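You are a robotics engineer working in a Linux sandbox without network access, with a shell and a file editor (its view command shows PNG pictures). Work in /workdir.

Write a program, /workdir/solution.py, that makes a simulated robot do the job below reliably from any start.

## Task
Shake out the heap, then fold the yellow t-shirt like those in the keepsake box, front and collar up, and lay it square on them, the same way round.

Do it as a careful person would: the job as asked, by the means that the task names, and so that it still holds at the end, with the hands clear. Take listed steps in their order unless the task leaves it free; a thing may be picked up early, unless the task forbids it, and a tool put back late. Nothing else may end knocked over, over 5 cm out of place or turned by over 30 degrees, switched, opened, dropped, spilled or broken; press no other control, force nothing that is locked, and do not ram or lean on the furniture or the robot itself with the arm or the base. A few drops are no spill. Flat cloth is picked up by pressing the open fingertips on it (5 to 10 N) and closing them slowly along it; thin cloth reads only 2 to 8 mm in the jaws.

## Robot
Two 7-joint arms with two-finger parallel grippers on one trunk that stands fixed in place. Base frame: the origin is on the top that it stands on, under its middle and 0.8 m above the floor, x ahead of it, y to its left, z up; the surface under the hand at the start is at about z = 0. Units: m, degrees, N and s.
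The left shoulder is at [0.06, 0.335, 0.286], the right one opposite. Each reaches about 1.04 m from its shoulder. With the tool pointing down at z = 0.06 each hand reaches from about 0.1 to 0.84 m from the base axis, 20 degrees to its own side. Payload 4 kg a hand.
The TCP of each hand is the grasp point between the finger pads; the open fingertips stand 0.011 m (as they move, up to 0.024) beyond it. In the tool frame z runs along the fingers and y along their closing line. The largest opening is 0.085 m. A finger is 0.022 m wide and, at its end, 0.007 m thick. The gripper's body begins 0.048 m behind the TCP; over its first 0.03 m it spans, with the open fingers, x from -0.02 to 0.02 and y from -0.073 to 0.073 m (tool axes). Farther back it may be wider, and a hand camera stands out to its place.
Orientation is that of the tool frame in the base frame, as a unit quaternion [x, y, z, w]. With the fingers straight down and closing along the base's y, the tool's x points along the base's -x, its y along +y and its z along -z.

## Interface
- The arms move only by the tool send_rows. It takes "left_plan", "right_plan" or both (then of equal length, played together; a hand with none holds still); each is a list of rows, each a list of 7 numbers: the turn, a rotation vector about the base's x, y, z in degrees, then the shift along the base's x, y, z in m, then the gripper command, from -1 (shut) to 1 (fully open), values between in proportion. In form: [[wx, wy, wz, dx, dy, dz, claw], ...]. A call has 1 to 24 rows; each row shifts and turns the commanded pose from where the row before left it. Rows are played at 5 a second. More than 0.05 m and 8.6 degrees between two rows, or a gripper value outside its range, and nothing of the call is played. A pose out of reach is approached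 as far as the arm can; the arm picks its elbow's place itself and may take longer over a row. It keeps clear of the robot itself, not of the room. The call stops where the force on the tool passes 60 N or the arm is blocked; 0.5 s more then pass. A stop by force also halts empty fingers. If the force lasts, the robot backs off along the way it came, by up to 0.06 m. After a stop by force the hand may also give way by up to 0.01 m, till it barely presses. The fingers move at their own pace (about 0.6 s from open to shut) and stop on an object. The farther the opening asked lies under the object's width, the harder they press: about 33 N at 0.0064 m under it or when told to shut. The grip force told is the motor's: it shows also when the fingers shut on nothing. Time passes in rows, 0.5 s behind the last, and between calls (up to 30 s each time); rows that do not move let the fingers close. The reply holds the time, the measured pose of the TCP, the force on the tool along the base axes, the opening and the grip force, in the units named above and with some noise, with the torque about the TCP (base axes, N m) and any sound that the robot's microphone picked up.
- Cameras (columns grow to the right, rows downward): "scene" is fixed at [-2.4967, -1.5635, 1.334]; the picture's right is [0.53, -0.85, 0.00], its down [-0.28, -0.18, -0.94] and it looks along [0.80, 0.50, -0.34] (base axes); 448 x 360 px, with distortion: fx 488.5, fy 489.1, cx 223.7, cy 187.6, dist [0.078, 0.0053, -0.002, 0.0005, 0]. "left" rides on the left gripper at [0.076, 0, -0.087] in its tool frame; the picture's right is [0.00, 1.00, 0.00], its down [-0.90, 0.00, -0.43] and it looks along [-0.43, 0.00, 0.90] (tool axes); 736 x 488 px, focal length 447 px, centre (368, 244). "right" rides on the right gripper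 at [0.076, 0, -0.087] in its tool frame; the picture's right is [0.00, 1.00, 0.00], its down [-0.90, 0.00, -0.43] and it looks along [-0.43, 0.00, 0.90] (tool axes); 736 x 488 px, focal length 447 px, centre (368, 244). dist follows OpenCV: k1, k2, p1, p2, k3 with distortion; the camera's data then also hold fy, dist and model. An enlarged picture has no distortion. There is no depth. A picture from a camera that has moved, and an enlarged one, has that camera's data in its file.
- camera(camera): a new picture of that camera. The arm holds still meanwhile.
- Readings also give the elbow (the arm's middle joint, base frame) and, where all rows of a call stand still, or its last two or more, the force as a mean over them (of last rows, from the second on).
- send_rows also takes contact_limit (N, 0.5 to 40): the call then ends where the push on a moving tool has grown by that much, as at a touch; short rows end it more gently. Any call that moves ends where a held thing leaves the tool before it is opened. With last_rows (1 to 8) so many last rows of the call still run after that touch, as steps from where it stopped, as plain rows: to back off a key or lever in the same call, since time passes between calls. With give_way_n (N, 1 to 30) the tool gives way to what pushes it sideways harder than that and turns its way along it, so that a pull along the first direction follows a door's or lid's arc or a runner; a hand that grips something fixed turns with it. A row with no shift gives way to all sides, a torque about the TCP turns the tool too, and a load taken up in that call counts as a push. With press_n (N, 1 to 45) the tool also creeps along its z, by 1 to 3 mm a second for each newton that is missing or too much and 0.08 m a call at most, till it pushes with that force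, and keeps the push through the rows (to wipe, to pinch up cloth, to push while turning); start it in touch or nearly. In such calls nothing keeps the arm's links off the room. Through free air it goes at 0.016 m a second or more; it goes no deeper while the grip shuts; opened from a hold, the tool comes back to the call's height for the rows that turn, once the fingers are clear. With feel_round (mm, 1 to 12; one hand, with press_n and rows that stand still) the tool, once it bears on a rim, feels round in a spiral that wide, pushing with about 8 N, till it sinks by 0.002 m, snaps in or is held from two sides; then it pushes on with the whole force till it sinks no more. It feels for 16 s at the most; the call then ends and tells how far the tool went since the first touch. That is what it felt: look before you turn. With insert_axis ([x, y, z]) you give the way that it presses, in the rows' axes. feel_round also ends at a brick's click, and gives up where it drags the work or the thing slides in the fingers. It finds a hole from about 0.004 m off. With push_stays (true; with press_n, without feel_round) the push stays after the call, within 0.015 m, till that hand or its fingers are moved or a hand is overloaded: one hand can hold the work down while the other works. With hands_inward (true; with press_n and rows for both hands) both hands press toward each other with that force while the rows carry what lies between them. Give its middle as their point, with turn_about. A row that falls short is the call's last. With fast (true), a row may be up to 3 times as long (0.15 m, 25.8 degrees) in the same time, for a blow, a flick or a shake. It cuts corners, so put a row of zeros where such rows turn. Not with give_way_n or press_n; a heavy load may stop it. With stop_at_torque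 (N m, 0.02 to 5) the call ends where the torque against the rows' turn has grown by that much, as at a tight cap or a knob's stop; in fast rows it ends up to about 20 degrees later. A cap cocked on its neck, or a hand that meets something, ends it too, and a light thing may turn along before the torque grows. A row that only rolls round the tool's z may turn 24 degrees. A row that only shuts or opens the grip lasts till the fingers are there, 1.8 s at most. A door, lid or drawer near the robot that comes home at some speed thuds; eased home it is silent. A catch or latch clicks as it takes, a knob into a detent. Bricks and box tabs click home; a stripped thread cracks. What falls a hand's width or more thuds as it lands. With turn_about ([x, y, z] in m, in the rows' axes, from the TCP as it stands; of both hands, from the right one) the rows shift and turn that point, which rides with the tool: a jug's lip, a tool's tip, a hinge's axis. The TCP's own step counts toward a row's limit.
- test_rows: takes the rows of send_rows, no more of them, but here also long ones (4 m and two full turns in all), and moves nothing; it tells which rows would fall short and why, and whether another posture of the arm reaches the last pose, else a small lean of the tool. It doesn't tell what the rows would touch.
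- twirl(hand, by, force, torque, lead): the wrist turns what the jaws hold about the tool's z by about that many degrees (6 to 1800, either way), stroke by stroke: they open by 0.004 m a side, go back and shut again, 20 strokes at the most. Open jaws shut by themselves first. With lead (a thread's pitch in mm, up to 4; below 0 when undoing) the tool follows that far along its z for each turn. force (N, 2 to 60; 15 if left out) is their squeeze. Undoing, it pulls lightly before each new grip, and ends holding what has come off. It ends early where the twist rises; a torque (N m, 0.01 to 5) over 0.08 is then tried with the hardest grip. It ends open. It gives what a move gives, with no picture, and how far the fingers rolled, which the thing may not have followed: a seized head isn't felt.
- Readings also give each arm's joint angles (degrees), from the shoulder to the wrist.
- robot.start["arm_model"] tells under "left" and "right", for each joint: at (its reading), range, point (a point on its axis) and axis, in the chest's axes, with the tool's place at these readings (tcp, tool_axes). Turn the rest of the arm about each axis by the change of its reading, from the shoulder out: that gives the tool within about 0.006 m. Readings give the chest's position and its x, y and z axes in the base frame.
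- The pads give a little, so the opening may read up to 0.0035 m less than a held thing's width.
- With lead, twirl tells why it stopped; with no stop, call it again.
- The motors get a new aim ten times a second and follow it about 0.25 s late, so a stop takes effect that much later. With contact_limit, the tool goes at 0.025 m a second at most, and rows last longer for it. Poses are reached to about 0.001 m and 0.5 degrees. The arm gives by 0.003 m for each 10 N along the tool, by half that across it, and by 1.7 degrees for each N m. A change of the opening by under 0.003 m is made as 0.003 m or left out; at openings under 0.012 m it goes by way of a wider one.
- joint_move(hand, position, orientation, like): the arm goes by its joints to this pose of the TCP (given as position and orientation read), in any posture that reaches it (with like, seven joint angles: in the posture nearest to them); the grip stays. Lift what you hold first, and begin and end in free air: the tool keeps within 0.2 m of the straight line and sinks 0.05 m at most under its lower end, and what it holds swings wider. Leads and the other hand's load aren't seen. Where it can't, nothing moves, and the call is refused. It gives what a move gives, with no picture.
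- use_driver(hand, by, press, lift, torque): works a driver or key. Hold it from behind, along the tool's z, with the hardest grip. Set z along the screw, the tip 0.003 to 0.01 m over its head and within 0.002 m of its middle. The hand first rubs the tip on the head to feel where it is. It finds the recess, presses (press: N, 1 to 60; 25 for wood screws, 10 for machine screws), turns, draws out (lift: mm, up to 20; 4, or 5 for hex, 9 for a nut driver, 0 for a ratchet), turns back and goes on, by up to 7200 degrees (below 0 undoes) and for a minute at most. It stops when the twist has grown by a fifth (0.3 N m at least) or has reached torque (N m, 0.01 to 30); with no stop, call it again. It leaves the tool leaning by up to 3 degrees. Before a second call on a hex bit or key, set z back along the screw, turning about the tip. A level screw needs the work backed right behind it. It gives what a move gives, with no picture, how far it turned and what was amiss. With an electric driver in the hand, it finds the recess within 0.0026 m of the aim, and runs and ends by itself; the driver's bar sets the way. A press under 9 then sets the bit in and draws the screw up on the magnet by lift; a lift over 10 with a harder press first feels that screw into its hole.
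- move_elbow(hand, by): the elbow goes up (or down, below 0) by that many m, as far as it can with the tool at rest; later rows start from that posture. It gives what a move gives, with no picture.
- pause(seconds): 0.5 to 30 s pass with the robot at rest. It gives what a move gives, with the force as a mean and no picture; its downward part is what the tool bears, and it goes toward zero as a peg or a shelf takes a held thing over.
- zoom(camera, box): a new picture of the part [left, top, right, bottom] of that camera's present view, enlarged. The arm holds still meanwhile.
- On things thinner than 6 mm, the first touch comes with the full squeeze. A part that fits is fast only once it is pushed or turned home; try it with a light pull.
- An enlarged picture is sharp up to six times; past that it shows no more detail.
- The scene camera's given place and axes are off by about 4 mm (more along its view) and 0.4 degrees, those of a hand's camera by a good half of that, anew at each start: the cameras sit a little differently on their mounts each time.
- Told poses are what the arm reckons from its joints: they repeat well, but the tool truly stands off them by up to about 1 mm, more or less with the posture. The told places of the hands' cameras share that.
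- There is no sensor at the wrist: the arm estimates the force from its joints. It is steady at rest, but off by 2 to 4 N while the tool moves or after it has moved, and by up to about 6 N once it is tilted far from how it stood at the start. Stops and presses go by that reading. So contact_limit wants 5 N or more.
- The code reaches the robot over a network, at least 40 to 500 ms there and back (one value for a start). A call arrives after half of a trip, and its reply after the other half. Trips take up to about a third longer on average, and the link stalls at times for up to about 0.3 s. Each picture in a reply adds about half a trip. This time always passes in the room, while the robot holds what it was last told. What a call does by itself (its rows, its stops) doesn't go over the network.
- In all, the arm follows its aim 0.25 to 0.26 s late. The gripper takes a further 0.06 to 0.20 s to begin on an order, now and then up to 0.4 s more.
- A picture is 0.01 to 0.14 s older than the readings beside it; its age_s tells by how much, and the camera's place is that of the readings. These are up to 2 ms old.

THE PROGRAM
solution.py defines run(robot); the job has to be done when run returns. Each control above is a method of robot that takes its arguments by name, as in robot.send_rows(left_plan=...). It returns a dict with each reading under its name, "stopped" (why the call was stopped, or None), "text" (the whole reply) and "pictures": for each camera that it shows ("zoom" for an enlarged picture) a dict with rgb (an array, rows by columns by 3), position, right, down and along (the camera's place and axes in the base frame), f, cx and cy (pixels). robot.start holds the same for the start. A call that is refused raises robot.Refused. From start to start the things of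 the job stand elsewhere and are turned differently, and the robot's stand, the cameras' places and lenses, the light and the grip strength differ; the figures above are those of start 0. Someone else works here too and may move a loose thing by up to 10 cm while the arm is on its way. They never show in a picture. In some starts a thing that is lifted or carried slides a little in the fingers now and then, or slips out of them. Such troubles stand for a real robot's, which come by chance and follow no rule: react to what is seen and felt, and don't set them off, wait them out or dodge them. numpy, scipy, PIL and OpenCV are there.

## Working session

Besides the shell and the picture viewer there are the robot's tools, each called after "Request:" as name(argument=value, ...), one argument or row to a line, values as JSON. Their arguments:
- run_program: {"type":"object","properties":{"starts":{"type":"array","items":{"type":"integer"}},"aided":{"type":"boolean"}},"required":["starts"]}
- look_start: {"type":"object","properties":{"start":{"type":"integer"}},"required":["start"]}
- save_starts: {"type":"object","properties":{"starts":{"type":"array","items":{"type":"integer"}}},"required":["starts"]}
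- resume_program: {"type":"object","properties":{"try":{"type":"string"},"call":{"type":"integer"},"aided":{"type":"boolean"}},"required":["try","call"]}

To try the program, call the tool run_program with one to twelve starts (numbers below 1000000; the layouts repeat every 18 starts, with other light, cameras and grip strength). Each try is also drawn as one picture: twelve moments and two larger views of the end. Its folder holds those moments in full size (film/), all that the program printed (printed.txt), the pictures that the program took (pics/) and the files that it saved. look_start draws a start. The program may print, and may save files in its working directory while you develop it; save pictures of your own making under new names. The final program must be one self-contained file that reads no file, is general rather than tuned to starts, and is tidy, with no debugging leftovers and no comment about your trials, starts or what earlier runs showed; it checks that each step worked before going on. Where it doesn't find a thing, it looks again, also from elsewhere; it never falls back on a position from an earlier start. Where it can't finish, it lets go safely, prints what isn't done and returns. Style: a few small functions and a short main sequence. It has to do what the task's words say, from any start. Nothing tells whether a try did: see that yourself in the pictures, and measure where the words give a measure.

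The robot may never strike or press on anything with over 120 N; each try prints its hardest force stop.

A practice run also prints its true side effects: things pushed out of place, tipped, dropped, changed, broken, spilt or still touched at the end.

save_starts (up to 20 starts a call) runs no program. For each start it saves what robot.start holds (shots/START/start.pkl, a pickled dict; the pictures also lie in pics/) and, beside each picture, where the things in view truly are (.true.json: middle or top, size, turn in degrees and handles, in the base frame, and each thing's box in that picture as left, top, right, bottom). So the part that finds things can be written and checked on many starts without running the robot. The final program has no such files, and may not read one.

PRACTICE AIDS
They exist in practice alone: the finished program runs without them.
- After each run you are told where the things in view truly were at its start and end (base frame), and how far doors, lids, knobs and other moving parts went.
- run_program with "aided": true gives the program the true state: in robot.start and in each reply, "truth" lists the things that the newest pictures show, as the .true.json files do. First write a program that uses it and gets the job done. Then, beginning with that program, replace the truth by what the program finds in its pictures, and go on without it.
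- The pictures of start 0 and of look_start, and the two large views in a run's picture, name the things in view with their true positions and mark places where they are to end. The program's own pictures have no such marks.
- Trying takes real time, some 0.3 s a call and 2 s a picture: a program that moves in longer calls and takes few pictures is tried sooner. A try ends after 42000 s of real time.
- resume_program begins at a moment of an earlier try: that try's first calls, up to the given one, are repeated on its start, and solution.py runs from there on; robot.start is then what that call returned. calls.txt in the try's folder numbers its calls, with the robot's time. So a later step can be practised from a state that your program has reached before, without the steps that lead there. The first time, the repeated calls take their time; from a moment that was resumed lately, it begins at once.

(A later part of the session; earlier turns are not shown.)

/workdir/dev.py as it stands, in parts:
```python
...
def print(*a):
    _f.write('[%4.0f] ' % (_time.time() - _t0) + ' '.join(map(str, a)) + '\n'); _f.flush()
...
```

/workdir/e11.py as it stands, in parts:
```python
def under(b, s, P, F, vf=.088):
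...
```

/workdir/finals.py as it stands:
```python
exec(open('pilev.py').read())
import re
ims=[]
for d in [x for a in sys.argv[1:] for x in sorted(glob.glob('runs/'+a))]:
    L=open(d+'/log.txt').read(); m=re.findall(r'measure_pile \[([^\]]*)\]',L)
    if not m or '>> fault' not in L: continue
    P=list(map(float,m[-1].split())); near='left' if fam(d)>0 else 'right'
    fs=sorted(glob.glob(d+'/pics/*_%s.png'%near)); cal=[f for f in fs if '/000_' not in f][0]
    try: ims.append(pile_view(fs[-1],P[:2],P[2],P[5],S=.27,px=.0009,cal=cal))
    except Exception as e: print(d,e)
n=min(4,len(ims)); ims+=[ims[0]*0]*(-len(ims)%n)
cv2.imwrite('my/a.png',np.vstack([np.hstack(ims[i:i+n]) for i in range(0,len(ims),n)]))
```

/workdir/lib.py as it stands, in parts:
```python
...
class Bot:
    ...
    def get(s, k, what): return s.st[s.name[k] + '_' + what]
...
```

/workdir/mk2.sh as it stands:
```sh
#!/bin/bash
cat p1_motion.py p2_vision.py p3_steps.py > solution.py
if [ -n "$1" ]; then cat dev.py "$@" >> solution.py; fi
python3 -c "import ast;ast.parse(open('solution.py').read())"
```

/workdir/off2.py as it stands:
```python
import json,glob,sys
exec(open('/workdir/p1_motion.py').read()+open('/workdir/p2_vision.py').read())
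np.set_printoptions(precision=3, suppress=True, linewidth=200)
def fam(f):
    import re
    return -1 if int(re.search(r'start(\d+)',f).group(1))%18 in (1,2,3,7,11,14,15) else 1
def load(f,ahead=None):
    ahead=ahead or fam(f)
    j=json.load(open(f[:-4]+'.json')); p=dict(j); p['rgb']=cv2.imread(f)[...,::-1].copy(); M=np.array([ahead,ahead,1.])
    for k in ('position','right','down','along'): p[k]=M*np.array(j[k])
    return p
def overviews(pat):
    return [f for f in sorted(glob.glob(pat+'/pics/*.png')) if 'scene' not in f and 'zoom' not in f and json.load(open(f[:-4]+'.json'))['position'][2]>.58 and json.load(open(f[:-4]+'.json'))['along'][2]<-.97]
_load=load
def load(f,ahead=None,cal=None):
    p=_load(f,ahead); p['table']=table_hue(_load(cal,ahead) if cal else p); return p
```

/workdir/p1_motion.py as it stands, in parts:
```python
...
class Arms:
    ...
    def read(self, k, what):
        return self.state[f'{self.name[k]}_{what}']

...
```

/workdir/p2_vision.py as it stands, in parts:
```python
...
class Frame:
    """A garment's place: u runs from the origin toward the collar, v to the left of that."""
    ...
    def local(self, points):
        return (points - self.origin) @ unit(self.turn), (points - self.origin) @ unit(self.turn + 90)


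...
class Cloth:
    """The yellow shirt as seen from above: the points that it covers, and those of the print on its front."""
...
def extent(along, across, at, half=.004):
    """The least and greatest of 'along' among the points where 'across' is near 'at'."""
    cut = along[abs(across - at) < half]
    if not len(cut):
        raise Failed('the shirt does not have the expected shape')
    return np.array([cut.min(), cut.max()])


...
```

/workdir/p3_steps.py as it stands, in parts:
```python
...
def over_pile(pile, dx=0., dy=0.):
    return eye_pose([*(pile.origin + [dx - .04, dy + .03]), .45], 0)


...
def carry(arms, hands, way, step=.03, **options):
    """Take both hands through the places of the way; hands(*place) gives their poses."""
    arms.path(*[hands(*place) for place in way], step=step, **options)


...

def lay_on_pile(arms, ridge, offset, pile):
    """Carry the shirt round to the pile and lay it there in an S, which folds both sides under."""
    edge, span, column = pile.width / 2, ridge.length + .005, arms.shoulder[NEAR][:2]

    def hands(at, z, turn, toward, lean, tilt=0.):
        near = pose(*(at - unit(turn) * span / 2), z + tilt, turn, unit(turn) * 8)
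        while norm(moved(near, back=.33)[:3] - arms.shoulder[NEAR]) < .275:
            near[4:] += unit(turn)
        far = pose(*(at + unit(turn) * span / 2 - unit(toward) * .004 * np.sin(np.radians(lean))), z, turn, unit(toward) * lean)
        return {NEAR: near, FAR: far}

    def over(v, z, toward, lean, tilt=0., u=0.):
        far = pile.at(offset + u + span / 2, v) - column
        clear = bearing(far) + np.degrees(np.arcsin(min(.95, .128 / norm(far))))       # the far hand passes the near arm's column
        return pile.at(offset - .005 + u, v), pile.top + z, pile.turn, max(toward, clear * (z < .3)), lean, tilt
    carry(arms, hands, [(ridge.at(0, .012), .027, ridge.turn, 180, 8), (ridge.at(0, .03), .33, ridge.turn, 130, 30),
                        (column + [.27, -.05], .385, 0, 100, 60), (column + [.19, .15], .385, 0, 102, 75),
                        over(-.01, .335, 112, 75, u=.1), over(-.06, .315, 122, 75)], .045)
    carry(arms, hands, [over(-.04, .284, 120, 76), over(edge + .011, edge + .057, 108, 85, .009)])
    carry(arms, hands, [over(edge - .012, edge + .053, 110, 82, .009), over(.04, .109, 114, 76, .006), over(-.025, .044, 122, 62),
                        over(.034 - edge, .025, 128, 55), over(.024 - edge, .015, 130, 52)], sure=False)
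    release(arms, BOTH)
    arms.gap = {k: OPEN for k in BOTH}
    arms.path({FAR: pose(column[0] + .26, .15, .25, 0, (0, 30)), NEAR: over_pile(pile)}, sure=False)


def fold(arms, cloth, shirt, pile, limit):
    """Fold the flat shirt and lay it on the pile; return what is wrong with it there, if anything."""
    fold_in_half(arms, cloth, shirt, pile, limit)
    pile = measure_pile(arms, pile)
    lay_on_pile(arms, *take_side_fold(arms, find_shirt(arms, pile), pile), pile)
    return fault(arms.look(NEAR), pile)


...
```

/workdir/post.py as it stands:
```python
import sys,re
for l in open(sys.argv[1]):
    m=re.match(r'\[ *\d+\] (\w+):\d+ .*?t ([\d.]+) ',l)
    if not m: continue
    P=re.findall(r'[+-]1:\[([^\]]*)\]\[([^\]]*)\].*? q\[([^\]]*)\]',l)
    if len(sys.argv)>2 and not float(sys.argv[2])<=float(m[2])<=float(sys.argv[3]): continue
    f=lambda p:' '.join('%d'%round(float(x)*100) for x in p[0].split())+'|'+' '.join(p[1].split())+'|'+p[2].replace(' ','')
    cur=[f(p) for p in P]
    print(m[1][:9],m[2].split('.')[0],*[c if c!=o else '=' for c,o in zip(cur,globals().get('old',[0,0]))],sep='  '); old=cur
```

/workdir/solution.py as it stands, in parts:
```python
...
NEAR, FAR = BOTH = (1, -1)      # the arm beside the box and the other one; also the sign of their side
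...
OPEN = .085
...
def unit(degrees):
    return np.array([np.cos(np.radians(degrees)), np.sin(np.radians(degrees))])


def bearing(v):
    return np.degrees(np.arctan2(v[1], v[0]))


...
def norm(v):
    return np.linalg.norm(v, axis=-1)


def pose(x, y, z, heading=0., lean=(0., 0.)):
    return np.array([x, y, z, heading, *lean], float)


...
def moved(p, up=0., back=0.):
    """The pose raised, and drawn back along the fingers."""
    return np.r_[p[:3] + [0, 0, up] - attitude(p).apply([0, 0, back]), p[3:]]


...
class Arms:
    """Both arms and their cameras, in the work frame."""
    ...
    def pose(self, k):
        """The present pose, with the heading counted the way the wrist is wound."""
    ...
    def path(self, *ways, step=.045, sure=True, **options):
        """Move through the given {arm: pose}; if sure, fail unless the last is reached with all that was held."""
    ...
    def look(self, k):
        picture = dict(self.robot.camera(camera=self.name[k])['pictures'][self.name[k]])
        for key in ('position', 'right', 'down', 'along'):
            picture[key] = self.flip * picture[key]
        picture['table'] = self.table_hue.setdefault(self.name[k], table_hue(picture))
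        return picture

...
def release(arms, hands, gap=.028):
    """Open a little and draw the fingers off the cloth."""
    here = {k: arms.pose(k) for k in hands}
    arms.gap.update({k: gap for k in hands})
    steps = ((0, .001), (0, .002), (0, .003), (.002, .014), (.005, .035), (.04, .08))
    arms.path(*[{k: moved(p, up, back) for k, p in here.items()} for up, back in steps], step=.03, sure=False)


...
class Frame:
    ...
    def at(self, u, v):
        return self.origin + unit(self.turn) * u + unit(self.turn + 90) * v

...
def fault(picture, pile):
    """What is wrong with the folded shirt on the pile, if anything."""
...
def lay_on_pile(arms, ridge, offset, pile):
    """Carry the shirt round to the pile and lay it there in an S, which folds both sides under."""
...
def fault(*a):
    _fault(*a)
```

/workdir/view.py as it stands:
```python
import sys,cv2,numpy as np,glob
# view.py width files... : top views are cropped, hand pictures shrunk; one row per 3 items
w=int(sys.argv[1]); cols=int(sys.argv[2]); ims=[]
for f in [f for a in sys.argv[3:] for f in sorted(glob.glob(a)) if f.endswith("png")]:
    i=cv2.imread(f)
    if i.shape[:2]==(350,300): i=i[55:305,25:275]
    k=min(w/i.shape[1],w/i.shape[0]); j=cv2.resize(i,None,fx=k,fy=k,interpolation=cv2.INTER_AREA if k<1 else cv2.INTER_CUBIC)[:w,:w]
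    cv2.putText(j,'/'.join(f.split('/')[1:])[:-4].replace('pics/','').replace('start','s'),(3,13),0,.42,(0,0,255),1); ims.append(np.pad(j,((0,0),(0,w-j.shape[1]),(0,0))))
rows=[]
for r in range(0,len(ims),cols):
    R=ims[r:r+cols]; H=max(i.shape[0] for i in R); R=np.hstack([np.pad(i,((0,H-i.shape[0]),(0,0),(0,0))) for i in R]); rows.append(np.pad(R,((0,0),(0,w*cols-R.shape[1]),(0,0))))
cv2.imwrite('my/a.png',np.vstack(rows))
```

View /workdir/my/a.png

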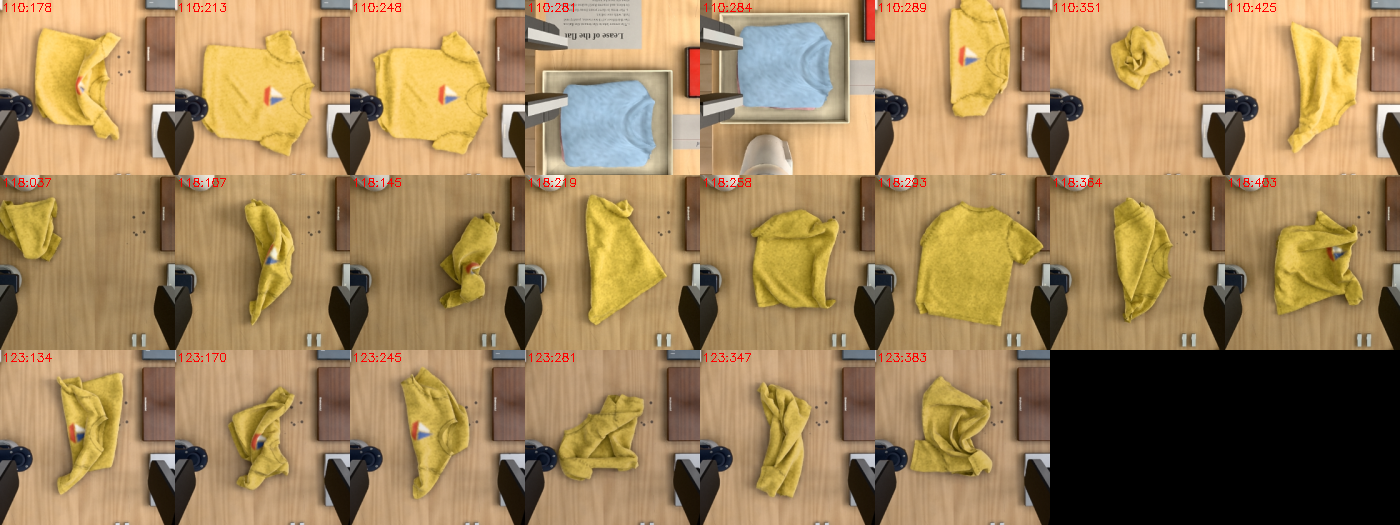

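```bash
cd /workdir; ls runs/029_start114 runs/029_start114/film; ls runs | tail -22; cat runs/029_start114/printed.txt | head -20; tail -5 runs/029_start114/calls.txt | cut -c1-200; cat pilev.py
```

```text
runs/029_start114:
calls.txt
film
film.png
log.txt
pics
printed.txt
solution.py
top0025.png
top0036.png
top0106.png
top0143.png
top0179.png
top0217.png
top0253.png

runs/029_start114/film:
00_0s.png
01_17s.png
02_37s.png
03_54s.png
04_73s.png
05_92s.png
06_107s.png
07_128s.png
08_157s.png
09_185s.png
10_222s.png
11_254s.png
026_start3
026_start7
027_start1
027_start10
027_start11
027_start13
027_start14
027_start3
027_start7
027_start9
028_start2
028_start5
029_start110
029_start112
029_start114
029_start115
029_start116
029_start117
029_start118
029_start119
029_start122
029_start123
103 246.7 s send_rows
104 248.5 s move_elbow
105 250.9 s send_rows
106 253.8 s send_rows
107 253.9 s camera
import sys
exec(open('off2.py').read())
def pile_view(f,origin,turn,top=.045,S=.3,px=.0008,cal=None):
    p=load(f,cal=cal); n=int(S/px); g=(np.arange(n)-n/2)*px
    U,V=np.meshgrid(g,-g); fr=Frame(origin,turn)
    P=fr.origin+U[...,None]*unit(turn)+V[...,None]*unit(turn+90)
    d=np.dstack([P,U*0+top+.012])-p['position']; w=d@p['along']
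    im=cv2.remap(p['rgb'],(p['cx']+p['f']*(d@p['right'])/w).astype(np.float32),(p['cy']+p['f']*(d@p['down'])/w).astype(np.float32),cv2.INTER_CUBIC)[...,::-1].copy()
    for m,c in((0,(255,0,0)),(.015,(0,0,255))):
        a,b=int((.0995+m)/px),int((.09+m)/px); cv2.rectangle(im,(n//2-a,n//2-b),(n//2+a,n//2+b),c,1)
    cv2.line(im,(n-40,n//2),(n,n//2),(255,0,0),1)
    c=Cloth(p,top+.012); lo,hi=np.percentile(fr.local(c.points),[.1,99.9],axis=1); mk=fr.local(c.mark)[1]
    txt='u%+.0f %+.0f v%+.0f %+.0f fill%.2f mk%+.0f'%(lo[0]*1e3+99.5,hi[0]*1e3-99.5,lo[1]*1e3+90,hi[1]*1e3-90,c.area/np.prod(hi-lo),(mk.min()+mk.max())*500 if len(mk) else 0)
    cv2.putText(im,txt,(3,n-6),0,.45,(0,0,200),1); cv2.putText(im,f[5:].replace('/pics/',' ')[:-4],(3,13),0,.45,(0,0,200),1); print(f,txt)
    return im
```

```bash
cd /workdir; python3 - <<'E'
import json,glob
f=sorted(glob.glob('shots/*/pics/*scene*.true.json'))[0]
print(f)
for t in json.load(open(f)) if isinstance(json.load(open(f)),list) else json.load(open(f)).get('things',json.load(open(f))):
    s=json.dumps(t)
    if 'shirt' in s or 'keepsake' in s: print(s[:1500]); print()
E
```

```text
shots/0/pics/000_scene.true.json
{"name": "small yellow t-shirt", "centre": [0.089, 0.173, 0.023], "corners": [[-0.025, 0.152, 0.013], [0.171, 0.085, 0.005], [0.155, 0.271, 0.004], [-0.002, 0.242, 0.023]], "top_z": 0.06, "own_corners": [[0.163, 0.227, 0.002], [0.075, 0.253, 0.015], [0.003, 0.232, 0.011], [0.161, 0.094, 0.001]], "lies_open": 0.24, "neck": [-0.023, 0.161, 0.015], "box": [194, 210, 221, 226]}
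```

```bash
cd /workdir; cat off2.py; cat > edges.py <<'E'
exec(open('pilev.py').read())
import re
for d in [x for a in sys.argv[1:] for x in sorted(glob.glob('runs/'+a))]:
    L=open(d+'/log.txt').read(); m=re.findall(r'measure_pile \[([^\]]*)\]',L)
    if not m or '>> fault' not in L: continue
    P=list(map(float,m[-1].split())); near='left' if fam(d)>0 else 'right'
    fs=sorted(glob.glob(d+'/pics/*_%s.png'%near)); cal=[f for f in fs if '/000_' not in f][0]
    p=load(fs[-1],cal=cal); c=Cloth(p,P[5]+.012)
    if c.area<.01: continue
    u,v=Frame(P[:2],P[2]).local(c.points)
    try:
        V=np.array([extent(v,u,x) for x in (-.085,-.05,0,.05)])*1e3; U=np.array([extent(u,v,x) for x in (-.06,0,.06)])*1e3
    except Failed: continue
    g=re.findall(r'jaws 0 \[(.*)\]',L)[-2:]
    print(d[5:], 'AB'[fam(d)<0],'top%.0f'%(P[5]*1e3),'+v',V[:,1].round().astype(int),'-v',V[:,0].round().astype(int),'-u',U[:,0].round().astype(int),'+u',U[:,1].round().astype(int))
E
python3 edges.py '026*' '027*' '029*'
```

```text
import json,glob,sys
exec(open('/workdir/p1_motion.py').read()+open('/workdir/p2_vision.py').read())
np.set_printoptions(precision=3, suppress=True, linewidth=200)
def fam(f):
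    import re
    return -1 if int(re.search(r'start(\d+)',f).group(1))%18 in (1,2,3,7,11,14,15) else 1
def load(f,ahead=None):
    ahead=ahead or fam(f)
    j=json.load(open(f[:-4]+'.json')); p=dict(j); p['rgb']=cv2.imread(f)[...,::-1].copy(); M=np.array([ahead,ahead,1.])
    for k in ('position','right','down','along'): p[k]=M*np.array(j[k])
    return p
def overviews(pat):
    return [f for f in sorted(glob.glob(pat+'/pics/*.png')) if 'scene' not in f and 'zoom' not in f and json.load(open(f[:-4]+'.json'))['position'][2]>.58 and json.load(open(f[:-4]+'.json'))['along'][2]<-.97]
_load=load
def load(f,ahead=None,cal=None):
    p=_load(f,ahead); p['table']=table_hue(_load(cal,ahead) if cal else p); return p
026_start0 A top47 +v [58 79 87 94] -v [-79 -83 -86 -88] -u [-91 -89 -82] +u [ 96  92 103]
027_start1 B top43 +v [ 60  84  87 105] -v [-82 -81 -77 -82] -u [-110 -102  -90] +u [84 80 83]
027_start11 B top42 +v [58 61 55 56] -v [-88 -91 -96 -90] -u [-105 -105  -90] +u [100 105  49]
027_start13 A top42 +v [77 81 87 92] -v [-77 -81 -79 -85] -u [-103 -105 -104] +u [74 81 94]
027_start3 B top43 +v [86 90 88 85] -v [-79 -81 -86 -89] -u [-106 -102  -97] +u [93 94 96]
027_start7 B top44 +v [64 72 72 69] -v [-81 -83 -79 -87] -u [-102 -105 -100] +u [77 74 73]
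029_start112 A top48 +v [60 72 93 90] -v [-83 -85 -85 -83] -u [-104 -105  -94] +u [85 86 94]
029_start114 A top45 +v [77 82 86 89] -v [-81 -79 -77 -77] -u [-104 -106 -111] +u [84 84 90]
029_start115 B top48 +v [ 80  95 100  96] -v [-84 -84 -81 -85] -u [ -99  -97 -100] +u [87 84 86]
029_start116 A top48 +v [ 79  86 102 108] -v [-80 -82 -81 -86] -u [-111 -111 -117] +u [75 74 80]
029_start117 A top42 +v [70 78 81 84] -v [-75 -79 -78 -78] -u [-97 -99 -99] +u [86 93 95]
029_start119 B top48 +v [91 95 94 86] -v [-78 -80 -77 -82] -u [-106 -106 -109] +u [86 88 89]
029_start122 B top46 +v [66 80 88 78] -v [-80 -79 -79 -83] -u [-111 -116  -99] +u [82 77 96]
```

```bash
cd /workdir; for s in 112 116 122 115 114; do python3 -c "
import json;j=json.load(open('runs/029_start$s/pics/000_scene.json'));print($s,j.get('position'),j.get('along'))" 2>/dev/null || ls runs/029_start$s/pics | head -3; done; python3 post.py runs/029_start116/log.txt 228 275 | cut -c1-220; sed -n 88,112p runs/029_start116/calls.txt | tr '\n' ';'
```

```text
112 [-2.2552, -1.2226, 1.3324] [0.8144, 0.445, -0.3724]
116 [-3.3289, 0.2102, 1.5183] [0.937, -0.0019, -0.3494]
122 [-1.7745, -1.6369, 1.2211] [0.7514, 0.5268, -0.3973]
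115 [-1.3572, -2.2678, 1.1529] [0.5719, 0.7394, -0.3554]
114 [-2.3208, -0.8395, 1.1358] [0.88, 0.3397, -0.3319]
overview  229  42 46 23|0 0 0|-28,14,-10,101,2,66,17  26 5 49|90 0 25|23,2,-28,74,-15,85,38
ready  235  45 27 28|0 0 0|-8,14,-21,92,5,75,-14  45 -27 28|0 0 0|5,13,-4,93,1,75,-10
hover  242  28 -4 4|0 8 0|63,35,-4,112,19,32,-82  42 -4 4|0 -8 0|32,43,-4,94,-2,51,-34
pinch  243  28 -4 0|0 8 0|64,39,-2,114,20,25,-83  43 -4 0|0 -8 0|32,46,-4,95,-2,45,-33
pinch  247  28 -4 0|0 8 -1|64,39,-1,114,20,25,-83  43 -4 1|0 -8 0|32,46,-4,95,-2,46,-34
pinch  250  =  42 -4 0|0 -8 0|32,46,-4,95,-2,45,-34
carry  260  -2 47 36|1 8 1|-6,-54,29,108,22,113,35  14 46 36|1 -41 63|45,51,-40,71,-61,36,-16
carry  263  -2 62 20|1 8 0|12,-63,64,118,49,91,40  13 62 19|1 -26 81|55,90,-71,50,-75,10,47
carry  266  -2 46 6|1 29 1|-18,-96,68,140,53,91,52  14 46 6|1 -33 40|60,68,-18,60,-51,41,-26
release  269  -6 46 17|1 29 1|-20,-84,55,126,36,99,58  18 41 15|1 -34 40|54,57,-17,66,-49,48,-29
lay_on_pi  272  2 56 32|0 26 0|-3,-60,51,108,25,95,50  32 15 25|0 0 30|49,18,-2,100,-28,41,-32
88 222.6 s send_rows;89 223.0 s camera;90 226.3 s send_rows;91 229.7 s send_rows;92 230.1 s camera;93 235.2 s send_rows;94 237.2 s joint_move;95 238.6 s joint_move;96 242.0 s send_rows;97 243.5 s send_rows;98 245.8 s send_rows;99 247.0 s send_rows;100 248.5 s send_rows;101 250.4 s send_rows;102 252.7 s send_rows;103 259.3 s send_rows;104 260.7 s send_rows;105 263.6 s send_rows;106 266.5 s send_rows;107 269.8 s send_rows;108 272.2 s send_rows;109 272.5 s camera;
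```

```bash
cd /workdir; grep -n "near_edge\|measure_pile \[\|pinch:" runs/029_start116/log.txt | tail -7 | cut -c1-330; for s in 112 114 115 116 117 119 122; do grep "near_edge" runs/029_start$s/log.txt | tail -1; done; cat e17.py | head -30
```

```text
62:[1891] >> near_edge [ 0.113  0.057 -1.659  0.276  0.382  0.   ]
66:[1903] pinch:186 t 203.2 +1:[0.308 0.158 0.002][-92  0  0] F[-0.9 1.4 11.9] gap0.0299 e0.64 q[27, 33, -9, 134, 21, 14, 37] -1:[ 0.3  -0.101 0.002][89 0 0] F[-1.3 1.9 9.6] gap0.0299 e0.63 q[35, 35, -12, 128, 21, 19, 24]
75:[2109] >> measure_pile [0.075 0.525 1.075 0.174 0.193 0.048]
78:[2120] >> near_edge [ 0.265  0.038 -0.04   0.336  0.197  0.   ]
80:[2137] pinch:186 t 243.5 +1:[ 0.279 -0.044 0.003][0 8 0] F[-0.1 2.8 7.6] gap0.0408 e0.61 q[64, 39, -2, 114, 20, 25, -83] -1:[ 0.426 -0.041 0.003][ 0 -8 0] F[-1.  3.3 6.3] gap0.0411 e0.58 q[32, 46, -4, 95, -2, 45, -33]
82:[2232] pinch:191 t 247.0 +1:[ 0.279 -0.045 0.005][ 0 8 -1] F[-0.5 1.  6.4] gap0.0073 e0.61 q[64, 39, -1, 114, 20, 25, -83] -1:[ 0.426 -0.042 0.006][ 0 -8 0] F[0.7 5.5 0.4] gap0.0044 e0.58 q[32, 46, -4, 95, -2, 46, -34]
84:[2302] pinch:186 t 250.4 +1:[ 0.279 -0.045 0.005][ 0 8 -1] F[-0.5 1.  6.4] gap0.0073 e0.61 q[64, 39, -1, 114, 20, 25, -83] -1:[ 0.425 -0.039 0.002][ 0 -8 0] F[-1.2 4.1 9. ] gap0.0416 e0.58 q[32, 46, -4, 95, -2, 45, -34]
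[1885] >> near_edge [ 0.268  0.074 -1.492  0.326  0.195  0.   ]
[1898] >> near_edge [ 0.264  0.06  -1.606  0.298  0.192  0.   ]
[2072] >> near_edge [0.207 0.161 0.459 0.305 0.201 0.   ]
[2120] >> near_edge [ 0.265  0.038 -0.04   0.336  0.197  0.   ]
[1969] >> near_edge [ 0.259  0.063 -1.984  0.306  0.192  0.   ]
[1987] >> near_edge [ 0.203  0.174 -0.661  0.311  0.2    0.   ]
[1908] >> near_edge [ 0.21   0.163 -0.737  0.298  0.197  0.   ]
def run(robot):
    b = Bot(robot, layout(robot)); b.show('resume')
    P = cloth(b.pic(-1), .006); o, a, c, hw = base_frame(P); u, v = (P - o) @ a, (P - o) @ c
    V = -.083; top = u[abs(v - V) < .004].max(); print('half', o, a, hw, u.max(), top)
    U = {1: .014, -1: top - .018}
    wait(b)
    pinch3(b, {k: pose(*(o + a * U[k] + c * V), 0, bearing(a), a * (8 if k > 0 else -8)) for k in (1, -1)}, .044, {1: .004, -1: .006})
    span = U[-1] - U[1] + .005
    def both(mid, z, turn, toward, lean):
        d = unit(turn); n = pose(*(mid - d * span / 2), z, turn, d * 8)
        while np.linalg.norm(n[:3] - .33 * attitude(n).apply([0, 0, 1]) - [*b.base[1], .286]) < .275: n[4:] += d
        f = pose(*(mid + d * span / 2 - unit(toward) * .006 * np.sin(np.radians(lean))), z, turn, unit(toward) * lean)
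        return {1: tip(n), -1: tip(f)}
    def way(W, **kw): b.path({k: [w[k] for w in W] for k in (1, -1)}, **kw)
    mid = o + a * (U[1] + U[-1]) / 2 + c * V; t = bearing(a)
    pile, pt, pz = np.array([.029, .526]), 1., .045
    m = pile + unit(pt) * ((U[1] + U[-1]) / 2 - u.max() / 2 + .004)
    def on(v, z, toward, lean): return both(m + unit(pt + 90) * v, pz + z, pt, toward, lean)
    way([both(mid + c * .012, .03, t, 180, 8), both(mid + c * .03, .33, t, 140, 20), both(np.array([.33, .28]), .39, 0, 100, 55), both(np.array([.25, .48]), .39, 0, 102, 75),
         both(m + [.1, -.01], .385, 0, 112, 75), on(-.06, .32, 122, 75)]); b.show('over'); b.pic(1)
    way([on(-.04, .291, 120, 76), on(.107, .157, 108, 85)], step=.03); b.show('turn'); b.pic(1)
    way([on(.082, .152, 110, 82), on(.045, .12, 114, 76), on(-.027, .047, 122, 62), on(-.058, .028, 128, 55), on(-.07, .018, 130, 52)], step=.03); b.show('down'); b.pic(1)
    b.gap = {1: .028, -1: .028}
    way([on(-.071, .019, 130, 52), on(-.072, .02, 130, 52), on(-.074, .021, 130, 52)]); 
    z = {k: b.rot(k).apply([0, 0, 1]) for k in (1, -1)}
    b.path({k: [b.pose(k) + [*(-z[k] * d + [0, 0, h]), 0, 0, 0] for d, h in ((.03, .005), (.08, .04))] for k in (1, -1)}, step=.02)
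    b.gap = {1: .085, -1: .085}
    b.go({-1: pose(.3, .15, .25, 0, (0, 30)), 1: eye_pose([*(pile + [0, .03]), .42], 0)})
    pic = b.pic(1); b.show('look'); b.truth(); b.pic('scene')
    cv2.imwrite('pile.png', topview(pic, .055)[370:560, 20:210, ::-1])
```

```bash
cd /workdir; cat > e19.py <<'E'
def run(robot):
    arms = Arms(robot); arms.gap = {k: 0 for k in BOTH}
    pile = Frame([.075, .525], 1.075, .174, .193, .048)
    print('>> measure_pile [0.075 0.525 1.075 0.174 0.193 0.048]')
    ridge, offset = Frame([.3525, -.043], 0, length=.147), .0875 - .0985
    _c = carry
    def snap():
        arms.look(NEAR); arms.look(FAR)
        s = robot.camera(camera='scene')['pictures']['scene'] if not hasattr(snap, 's') else snap.s
        snap.s = s
        d = np.array([.075, .54, .17]) - s['position']; w = d @ s['along']
        x, y = s['cx'] + s['f'] * (d @ s['right']) / w, s['cy'] + s['f'] * (d @ s['down']) / w
        robot.zoom(camera='scene', box=[int(x - 37), int(y - 30), int(x + 37), int(y + 30)])
    def c2(arms, hands, way, step=.03, **o):
        if step > .04:
            _c(arms, hands, way, step, **o); snap(); return
        if len(way) == 2:
            way = [way[0], tuple((np.array(a) + b) / 2 for a, b in zip(*way)), way[1]]
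        for i, w in enumerate(way):
            _c(arms, hands, [w], step, **o)
            if len(way) == 3 or i in (1, 2, 4): snap()
    globals()['carry'] = c2
    lay_on_pile(arms, ridge, offset, pile)
    fault(arms.look(NEAR), pile)
E
./mk2.sh e19.py; tail -3 solution.py
```

```text
    globals()['carry'] = c2
    lay_on_pile(arms, ridge, offset, pile)
    fault(arms.look(NEAR), pile)
```

Request:
resume_program(
  try="029_start116",
  call=102,
)

```text
start 116: the program ran to its end; ended at 292 s after 35 calls; force stops 0; side effects: none; picture: runs/030_start116/film.png
truly, at the start (base frame, m): small yellow t-shirt middle [0.123, 0.156, 0.023], its own corners (two of the hem, then the upper outer ends) [[0.211, 0.179, 0.002], [0.138, 0.235, 0.015], [0.063, 0.241, 0.011], [0.163, 0.056, 0.001]], the middle of its top edge [0.014, 0.184, 0.015], 24% lying open; rubber stamp middle [0.42, 0.51, 0.039], turned 90.0 degrees; hole punch lever middle [0.688, 0.42, 0.114], turned to -0.0 degrees (shut 0.0, open 48.0); label printer print key middle [0.484, 0.597, 0.029], slid to -0.0 (shut 0.0, open 0.003); label printer delete key middle [0.538, 0.597, 0.029], slid to -0.0 (shut 0.0, open 0.003); label printer r key middle [0.511, 0.628, 0.029], slid to -0.0 (shut 0.0, open 0.003); tape lid middle [0.605, 0.634, 0.053], turned to -0.0 degrees (shut 0.0, open 105.0); label printer i key middle [0.538, 0.628, 0.029], slid to -0.0 (shut 0.0, open 0.003); label printer z key middle [0.484, 0.65, 0.029], slid to -0.0 (shut 0.0, open 0.003); label printer q key middle [0.511, 0.65, 0.029], slid to -0.0 (shut 0.0, open 0.003); label printer h key middle [0.538, 0.65, 0.029], slid to -0.0 (shut 0.0, open 0.003); label printer y key middle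 [0.484, 0.673, 0.029], slid to -0.0 (shut 0.0, open 0.003); label printer p key middle [0.511, 0.673, 0.029], slid to -0.0 (shut 0.0, open 0.003); label printer g key middle [0.538, 0.673, 0.029], slid to -0.0 (shut 0.0, open 0.003); label printer x key middle [0.484, 0.695, 0.029], slid to -0.0 (shut 0.0, open 0.003); label printer o key middle [0.511, 0.695, 0.029], slid to -0.0 (shut 0.0, open 0.003)
truly, at the end (base frame, m): small yellow t-shirt middle [0.057, 0.528, 0.06], its own corners (two of the hem, then the upper outer ends) [[0.12, 0.486, 0.046], [0.141, 0.449, 0.05], [0.049, 0.554, 0.066], [0.105, 0.52, 0.046]], the middle of its top edge [0.151, 0.522, 0.051], 27% lying open; folded blue t-shirt middle [0.079, 0.526, 0.034], turned -89.0 degrees; folded pink t-shirt middle [0.075, 0.519, 0.014], turned -91.0 degrees; keepsake box middle [0.078, 0.52, 0.012], turned -90.0 degrees; embossing press lever middle [0.676, 0.16, 0.118], turned to -0.0 degrees (shut 0.0, open 48.0); embossing press middle [0.648, 0.16, 0.036], turned -90.0 degrees; lease middle [0.05, 0.83, 0.0], its own corners [[0.155, 0.979, 0.0], [-0.055, 0.979, 0.0], [-0.055, 0.682, 0.0], [0.155, 0.682, 0.0]], 100% lying open; loan card middle [0.28, 0.5, 0.001], turned -180.0 degrees; booklet stapler lever middle [0.67, -0.08, 0.102], turned to -0.0 degrees (shut 0.0, open 48.0)
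truly, parts that move: hole punch lever turns from 0 (shut) to 48 (open) degrees: -0 at the start, -0 to -0 on the way, -0 at the end; label printer print key slides from 0 (shut) to 3 (open) mm: -0 at the start, -0 to -0 on the way, -0 at the end; label printer delete key slides from 0 (shut) to 3 (open) mm: -0 at the start, -0 to -0 on the way, -0 at the end; label printer r key slides from 0 (shut) to 3 (open) mm: -0 at the start, -0 to -0 on the way, -0 at the end; tape lid turns from 0 (shut) to 105 (open) degrees: -0 at the start, -0 to -0 on the way, -0 at the end; label printer i key slides from 0 (shut) to 3 (open) mm: -0 at the start, -0 to -0 on the way, -0 at the end; label printer z key slides from 0 (shut) to 3 (open) mm: -0 at the start, -0 to -0 on the way, -0 at the end; label printer q key slides from 0 (shut) to 3 (open) mm: -0 at the start, -0 to -0 on the way, -0 at the end
```

```bash
cd /workdir; ls runs/030_start116/pics/*.png | xargs -n1 basename | tr '\n' ' '; python3 edges.py '030*'; python3 view.py 330 4 runs/030_start116/pics/*zoom*.png runs/030_start116/top*.png
```

```text
137_left.png 138_right.png 139_scene.png 140_zoom.png 142_left.png 143_right.png 144_zoom.png 146_left.png 147_right.png 148_zoom.png 150_left.png 151_right.png 152_zoom.png 156_left.png 157_right.png 158_zoom.png 160_left.png 161_right.png 162_zoom.png 165_left.png 166_right.png 167_zoom.png 171_left.png 030_start116 A top48 +v [80 86 93 93] -v [-82 -84 -83 -88] -u [-112 -112 -117] +u [76 73 81]
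```

View /workdir/my/a.png

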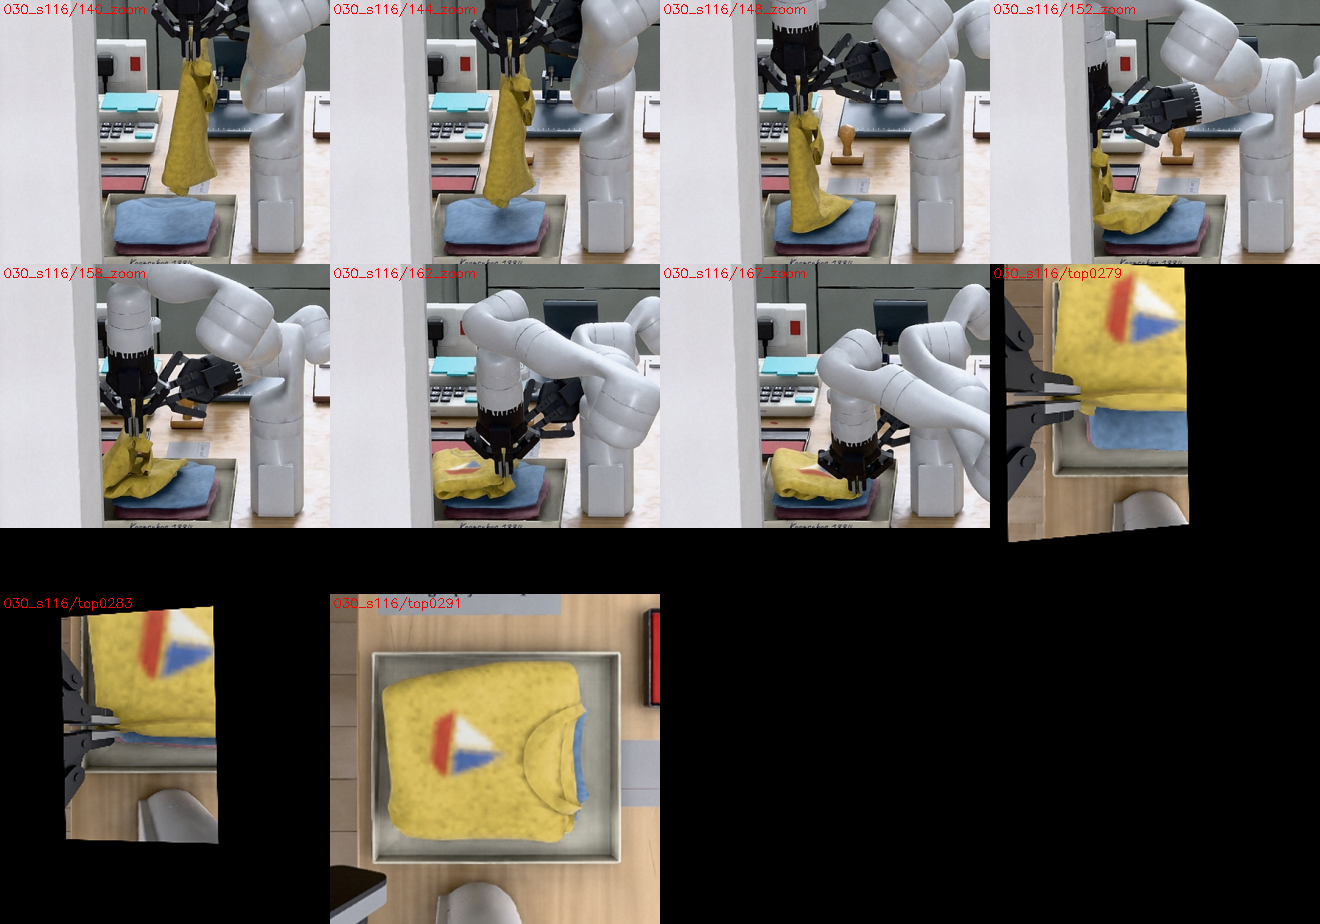

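```bash
cd /workdir; P=runs/030_start116/pics; python3 view.py 400 3 $P/137_left.png $P/146_left.png $P/150_left.png $P/156_left.png $P/160_left.png $P/165_left.png $P/138_right.png $P/151_right.png $P/166_right.png
```

```text
(no output)
```

View /workdir/my/a.png

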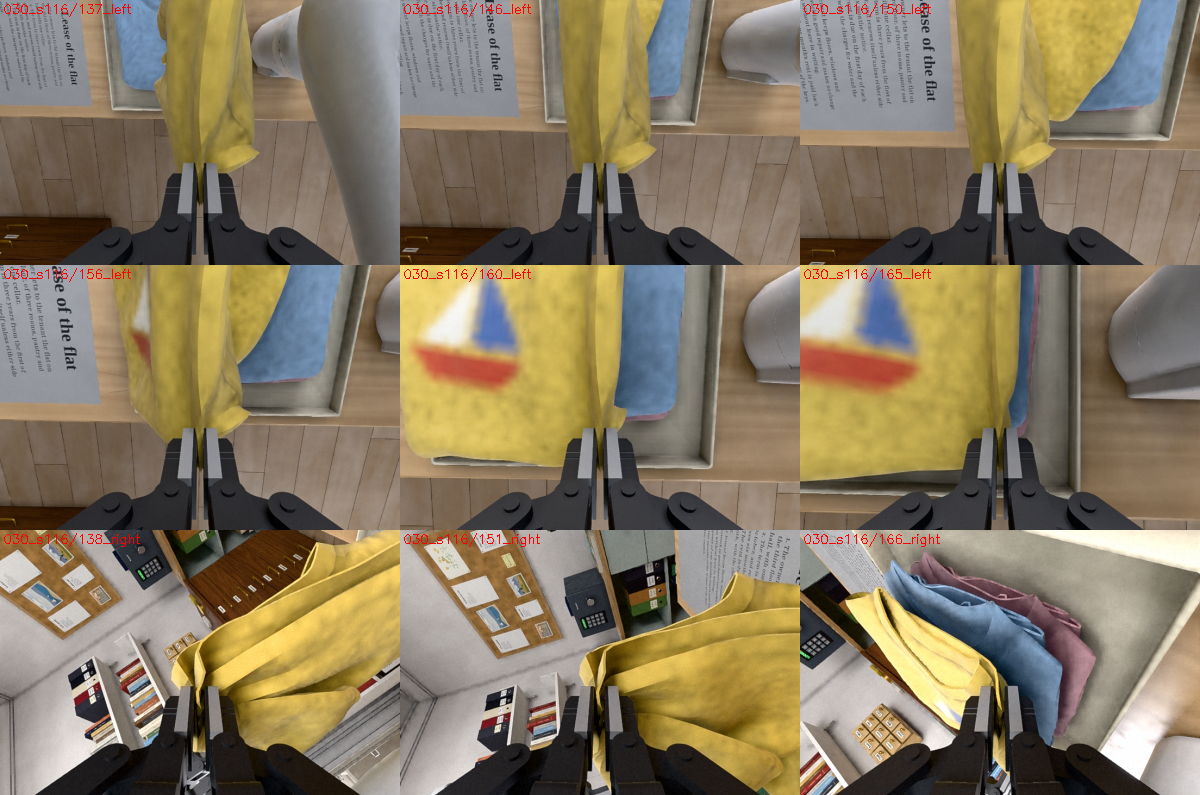

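```bash
cd /workdir; python3 - <<'E'
s=open('p3_steps.py').read()
a=s.index('def lay_on_pile'); b=s.index('def fold(arms')
s=s[:a]+'''def lay_on_pile(arms, ridge, offset, pile):
    """Carry the shirt round to the pile and lay it there in an S, which folds both sides under."""
    edge, span, column = pile.width / 2, ridge.length + .005, arms.shoulder[NEAR][:2]

    def hands(at, z, turn, toward, lean, tilt=0.):
        near = pose(*(at - unit(turn) * span / 2), z + tilt, turn, unit(turn) * 8)
        while norm(moved(near, back=.33)[:3] - arms.shoulder[NEAR]) < .275:
            near[4:] += unit(turn)
        far = pose(*(at + unit(turn) * span / 2 - unit(toward) * .004 * np.sin(np.radians(lean))), z, turn, unit(toward) * lean)
        return {NEAR: near, FAR: far}

    def over(v, z, toward, lean, u=0., tilt=0.):
        far = pile.at(offset + u + span / 2, v) - column
        clear = bearing(far) + np.degrees(np.arcsin(min(.95, .128 / norm(far))))       # the far hand passes the near arm's column
        return pile.at(offset + .002 + u, v), pile.top + z, pile.turn, max(toward, clear * (z < .3)), lean, tilt
    carry(arms, hands, [(ridge.at(0, .012), .027, ridge.turn, 180, 8), (ridge.at(0, .03), .33, ridge.turn, 130, 30),
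                        (column + [.27, -.05], .385, 0, 100, 60), (column + [.19, .15], .385, 0, 102, 75),
                        over(-.01, .335, 112, 75, .1), over(-.06, .315, 122, 75)], .045)
    arms.robot.pause(seconds=2)
    carry(arms, hands, [over(-.04, .284, 120, 76, .006, .008), over(edge + .013, edge + .055, 108, 85, .008, .016)], .012)
    carry(arms, hands, [over(edge - .012, edge + .051, 110, 82, .008, .016), over(.04, .108, 114, 76, .005, .009), over(-.025, .044, 122, 62),
                        over(.032 - edge, .025, 128, 55), over(.021 - edge, .015, 130, 52)], .015, sure=False)
    release(arms, BOTH)
    arms.gap = {k: OPEN for k in BOTH}
    arms.path({FAR: pose(column[0] + .26, .15, .25, 0, (0, 30)), NEAR: over_pile(pile)}, sure=False)


'''+s[b:]
open('p3_steps.py','w').write(s)
E
cat > e20.py <<'E'
def run(robot):
    arms = Arms(robot); arms.gap = {k: 0 for k in BOTH}
    pile = Frame([.075, .525], 1.075, .174, .193, .048)
    print('>> measure_pile [0.075 0.525 1.075 0.174 0.193 0.048]')
    lay_on_pile(arms, Frame([.3525, -.043], 0, length=.147), .0875 - .0985, pile)
    fault(arms.look(NEAR), pile)
E
./mk2.sh e20.py; tail -3 solution.py
```

```text
    print('>> measure_pile [0.075 0.525 1.075 0.174 0.193 0.048]')
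    lay_on_pile(arms, Frame([.3525, -.043], 0, length=.147), .0875 - .0985, pile)
    fault(arms.look(NEAR), pile)
```

Request:
resume_program(
  try="029_start116",
  call=102,
)

```text
start 116: the program ran to its end; ended at 281 s after 9 calls; force stops 0; side effects: none; picture: runs/031_start116/film.png
truly, at the start (base frame, m): small yellow t-shirt middle [0.123, 0.156, 0.023], its own corners (two of the hem, then the upper outer ends) [[0.211, 0.179, 0.002], [0.138, 0.235, 0.015], [0.063, 0.241, 0.011], [0.163, 0.056, 0.001]], the middle of its top edge [0.014, 0.184, 0.015], 24% lying open; rubber stamp middle [0.42, 0.51, 0.039], turned 90.0 degrees; hole punch lever middle [0.688, 0.42, 0.114], turned to -0.0 degrees (shut 0.0, open 48.0); label printer print key middle [0.484, 0.597, 0.029], slid to -0.0 (shut 0.0, open 0.003); label printer delete key middle [0.538, 0.597, 0.029], slid to -0.0 (shut 0.0, open 0.003); label printer r key middle [0.511, 0.628, 0.029], slid to -0.0 (shut 0.0, open 0.003); tape lid middle [0.605, 0.634, 0.053], turned to -0.0 degrees (shut 0.0, open 105.0); label printer i key middle [0.538, 0.628, 0.029], slid to -0.0 (shut 0.0, open 0.003); label printer z key middle [0.484, 0.65, 0.029], slid to -0.0 (shut 0.0, open 0.003); label printer q key middle [0.511, 0.65, 0.029], slid to -0.0 (shut 0.0, open 0.003); label printer h key middle [0.538, 0.65, 0.029], slid to -0.0 (shut 0.0, open 0.003); label printer y key middle [0.484, 0.673, 0.029], slid to -0.0 (shut 0.0, open 0.003); label printer p key middle [0.511, 0.673, 0.029], slid to -0.0 (shut 0.0, open 0.003); label printer g key middle [0.538, 0.673, 0.029], slid to -0.0 (shut 0.0, open 0.003); label printer x key middle [0.484, 0.695, 0.029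], slid to -0.0 (shut 0.0, open 0.003); label printer o key middle [0.511, 0.695, 0.029], slid to -0.0 (shut 0.0, open 0.003)
truly, at the end (base frame, m): small yellow t-shirt middle [0.065, 0.529, 0.06], its own corners (two of the hem, then the upper outer ends) [[0.127, 0.497, 0.046], [0.149, 0.451, 0.055], [0.061, 0.548, 0.066], [0.109, 0.525, 0.046]], the middle of its top edge [0.159, 0.518, 0.051], 27% lying open; folded blue t-shirt middle [0.079, 0.526, 0.034], turned -89.0 degrees; folded pink t-shirt middle [0.075, 0.519, 0.014], turned -91.0 degrees; keepsake box middle [0.078, 0.52, 0.012], turned -90.0 degrees; embossing press lever middle [0.676, 0.16, 0.118], turned to -0.0 degrees (shut 0.0, open 48.0); embossing press middle [0.648, 0.16, 0.036], turned -90.0 degrees; lease middle [0.05, 0.83, 0.0], its own corners [[0.155, 0.979, 0.0], [-0.055, 0.979, 0.0], [-0.055, 0.682, 0.0], [0.155, 0.682, 0.0]], 100% lying open; loan card middle [0.28, 0.5, 0.001], turned -180.0 degrees; booklet stapler lever middle [0.67, -0.08, 0.102], turned to -0.0 degrees (shut 0.0, open 48.0)
truly, parts that move: hole punch lever turns from 0 (shut) to 48 (open) degrees: -0 at the start, -0 to -0 on the way, -0 at the end; label printer print key slides from 0 (shut) to 3 (open) mm: -0 at the start, -0 to -0 on the way, -0 at the end; label printer delete key slides from 0 (shut) to 3 (open) mm: -0 at the start, -0 to -0 on the way, -0 at the end; label printer r key slides from 0 (shut) to 3 (open) mm: -0 at the start, -0 to -0 on the way, -0 at the end; tape lid turns from 0 (shut) to 105 (open) degrees: -0 at the start, -0 to -0 on the way, -0 at the end; label printer i key slides from 0 (shut) to 3 (open) mm: -0 at the start, -0 to -0 on the way, -0 at the end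; label printer z key slides from 0 (shut) to 3 (open) mm: -0 at the start, -0 to -0 on the way, -0 at the end; label printer q key slides from 0 (shut) to 3 (open) mm: -0 at the start, -0 to -0 on the way, -0 at the end
```

```bash
cd /workdir; python3 edges.py '031*'; python3 finals.py '029_start116' '030*' '031*'; grep -c SHORT runs/031*/log.txt
```

```text
031_start116 A top48 +v [82 88 95 95] -v [-82 -87 -86 -90] -u [-104 -104 -108] +u [88 82 87]
runs/029_start116/pics/140_left.png u-15 -18 v+6 +19 fill0.86 mk+11
runs/030_start116/pics/171_left.png u-16 -18 v+3 +3 fill0.91 mk+11
runs/031_start116/pics/144_left.png u-7 -9 v+1 +5 fill0.92 mk+9
0
```

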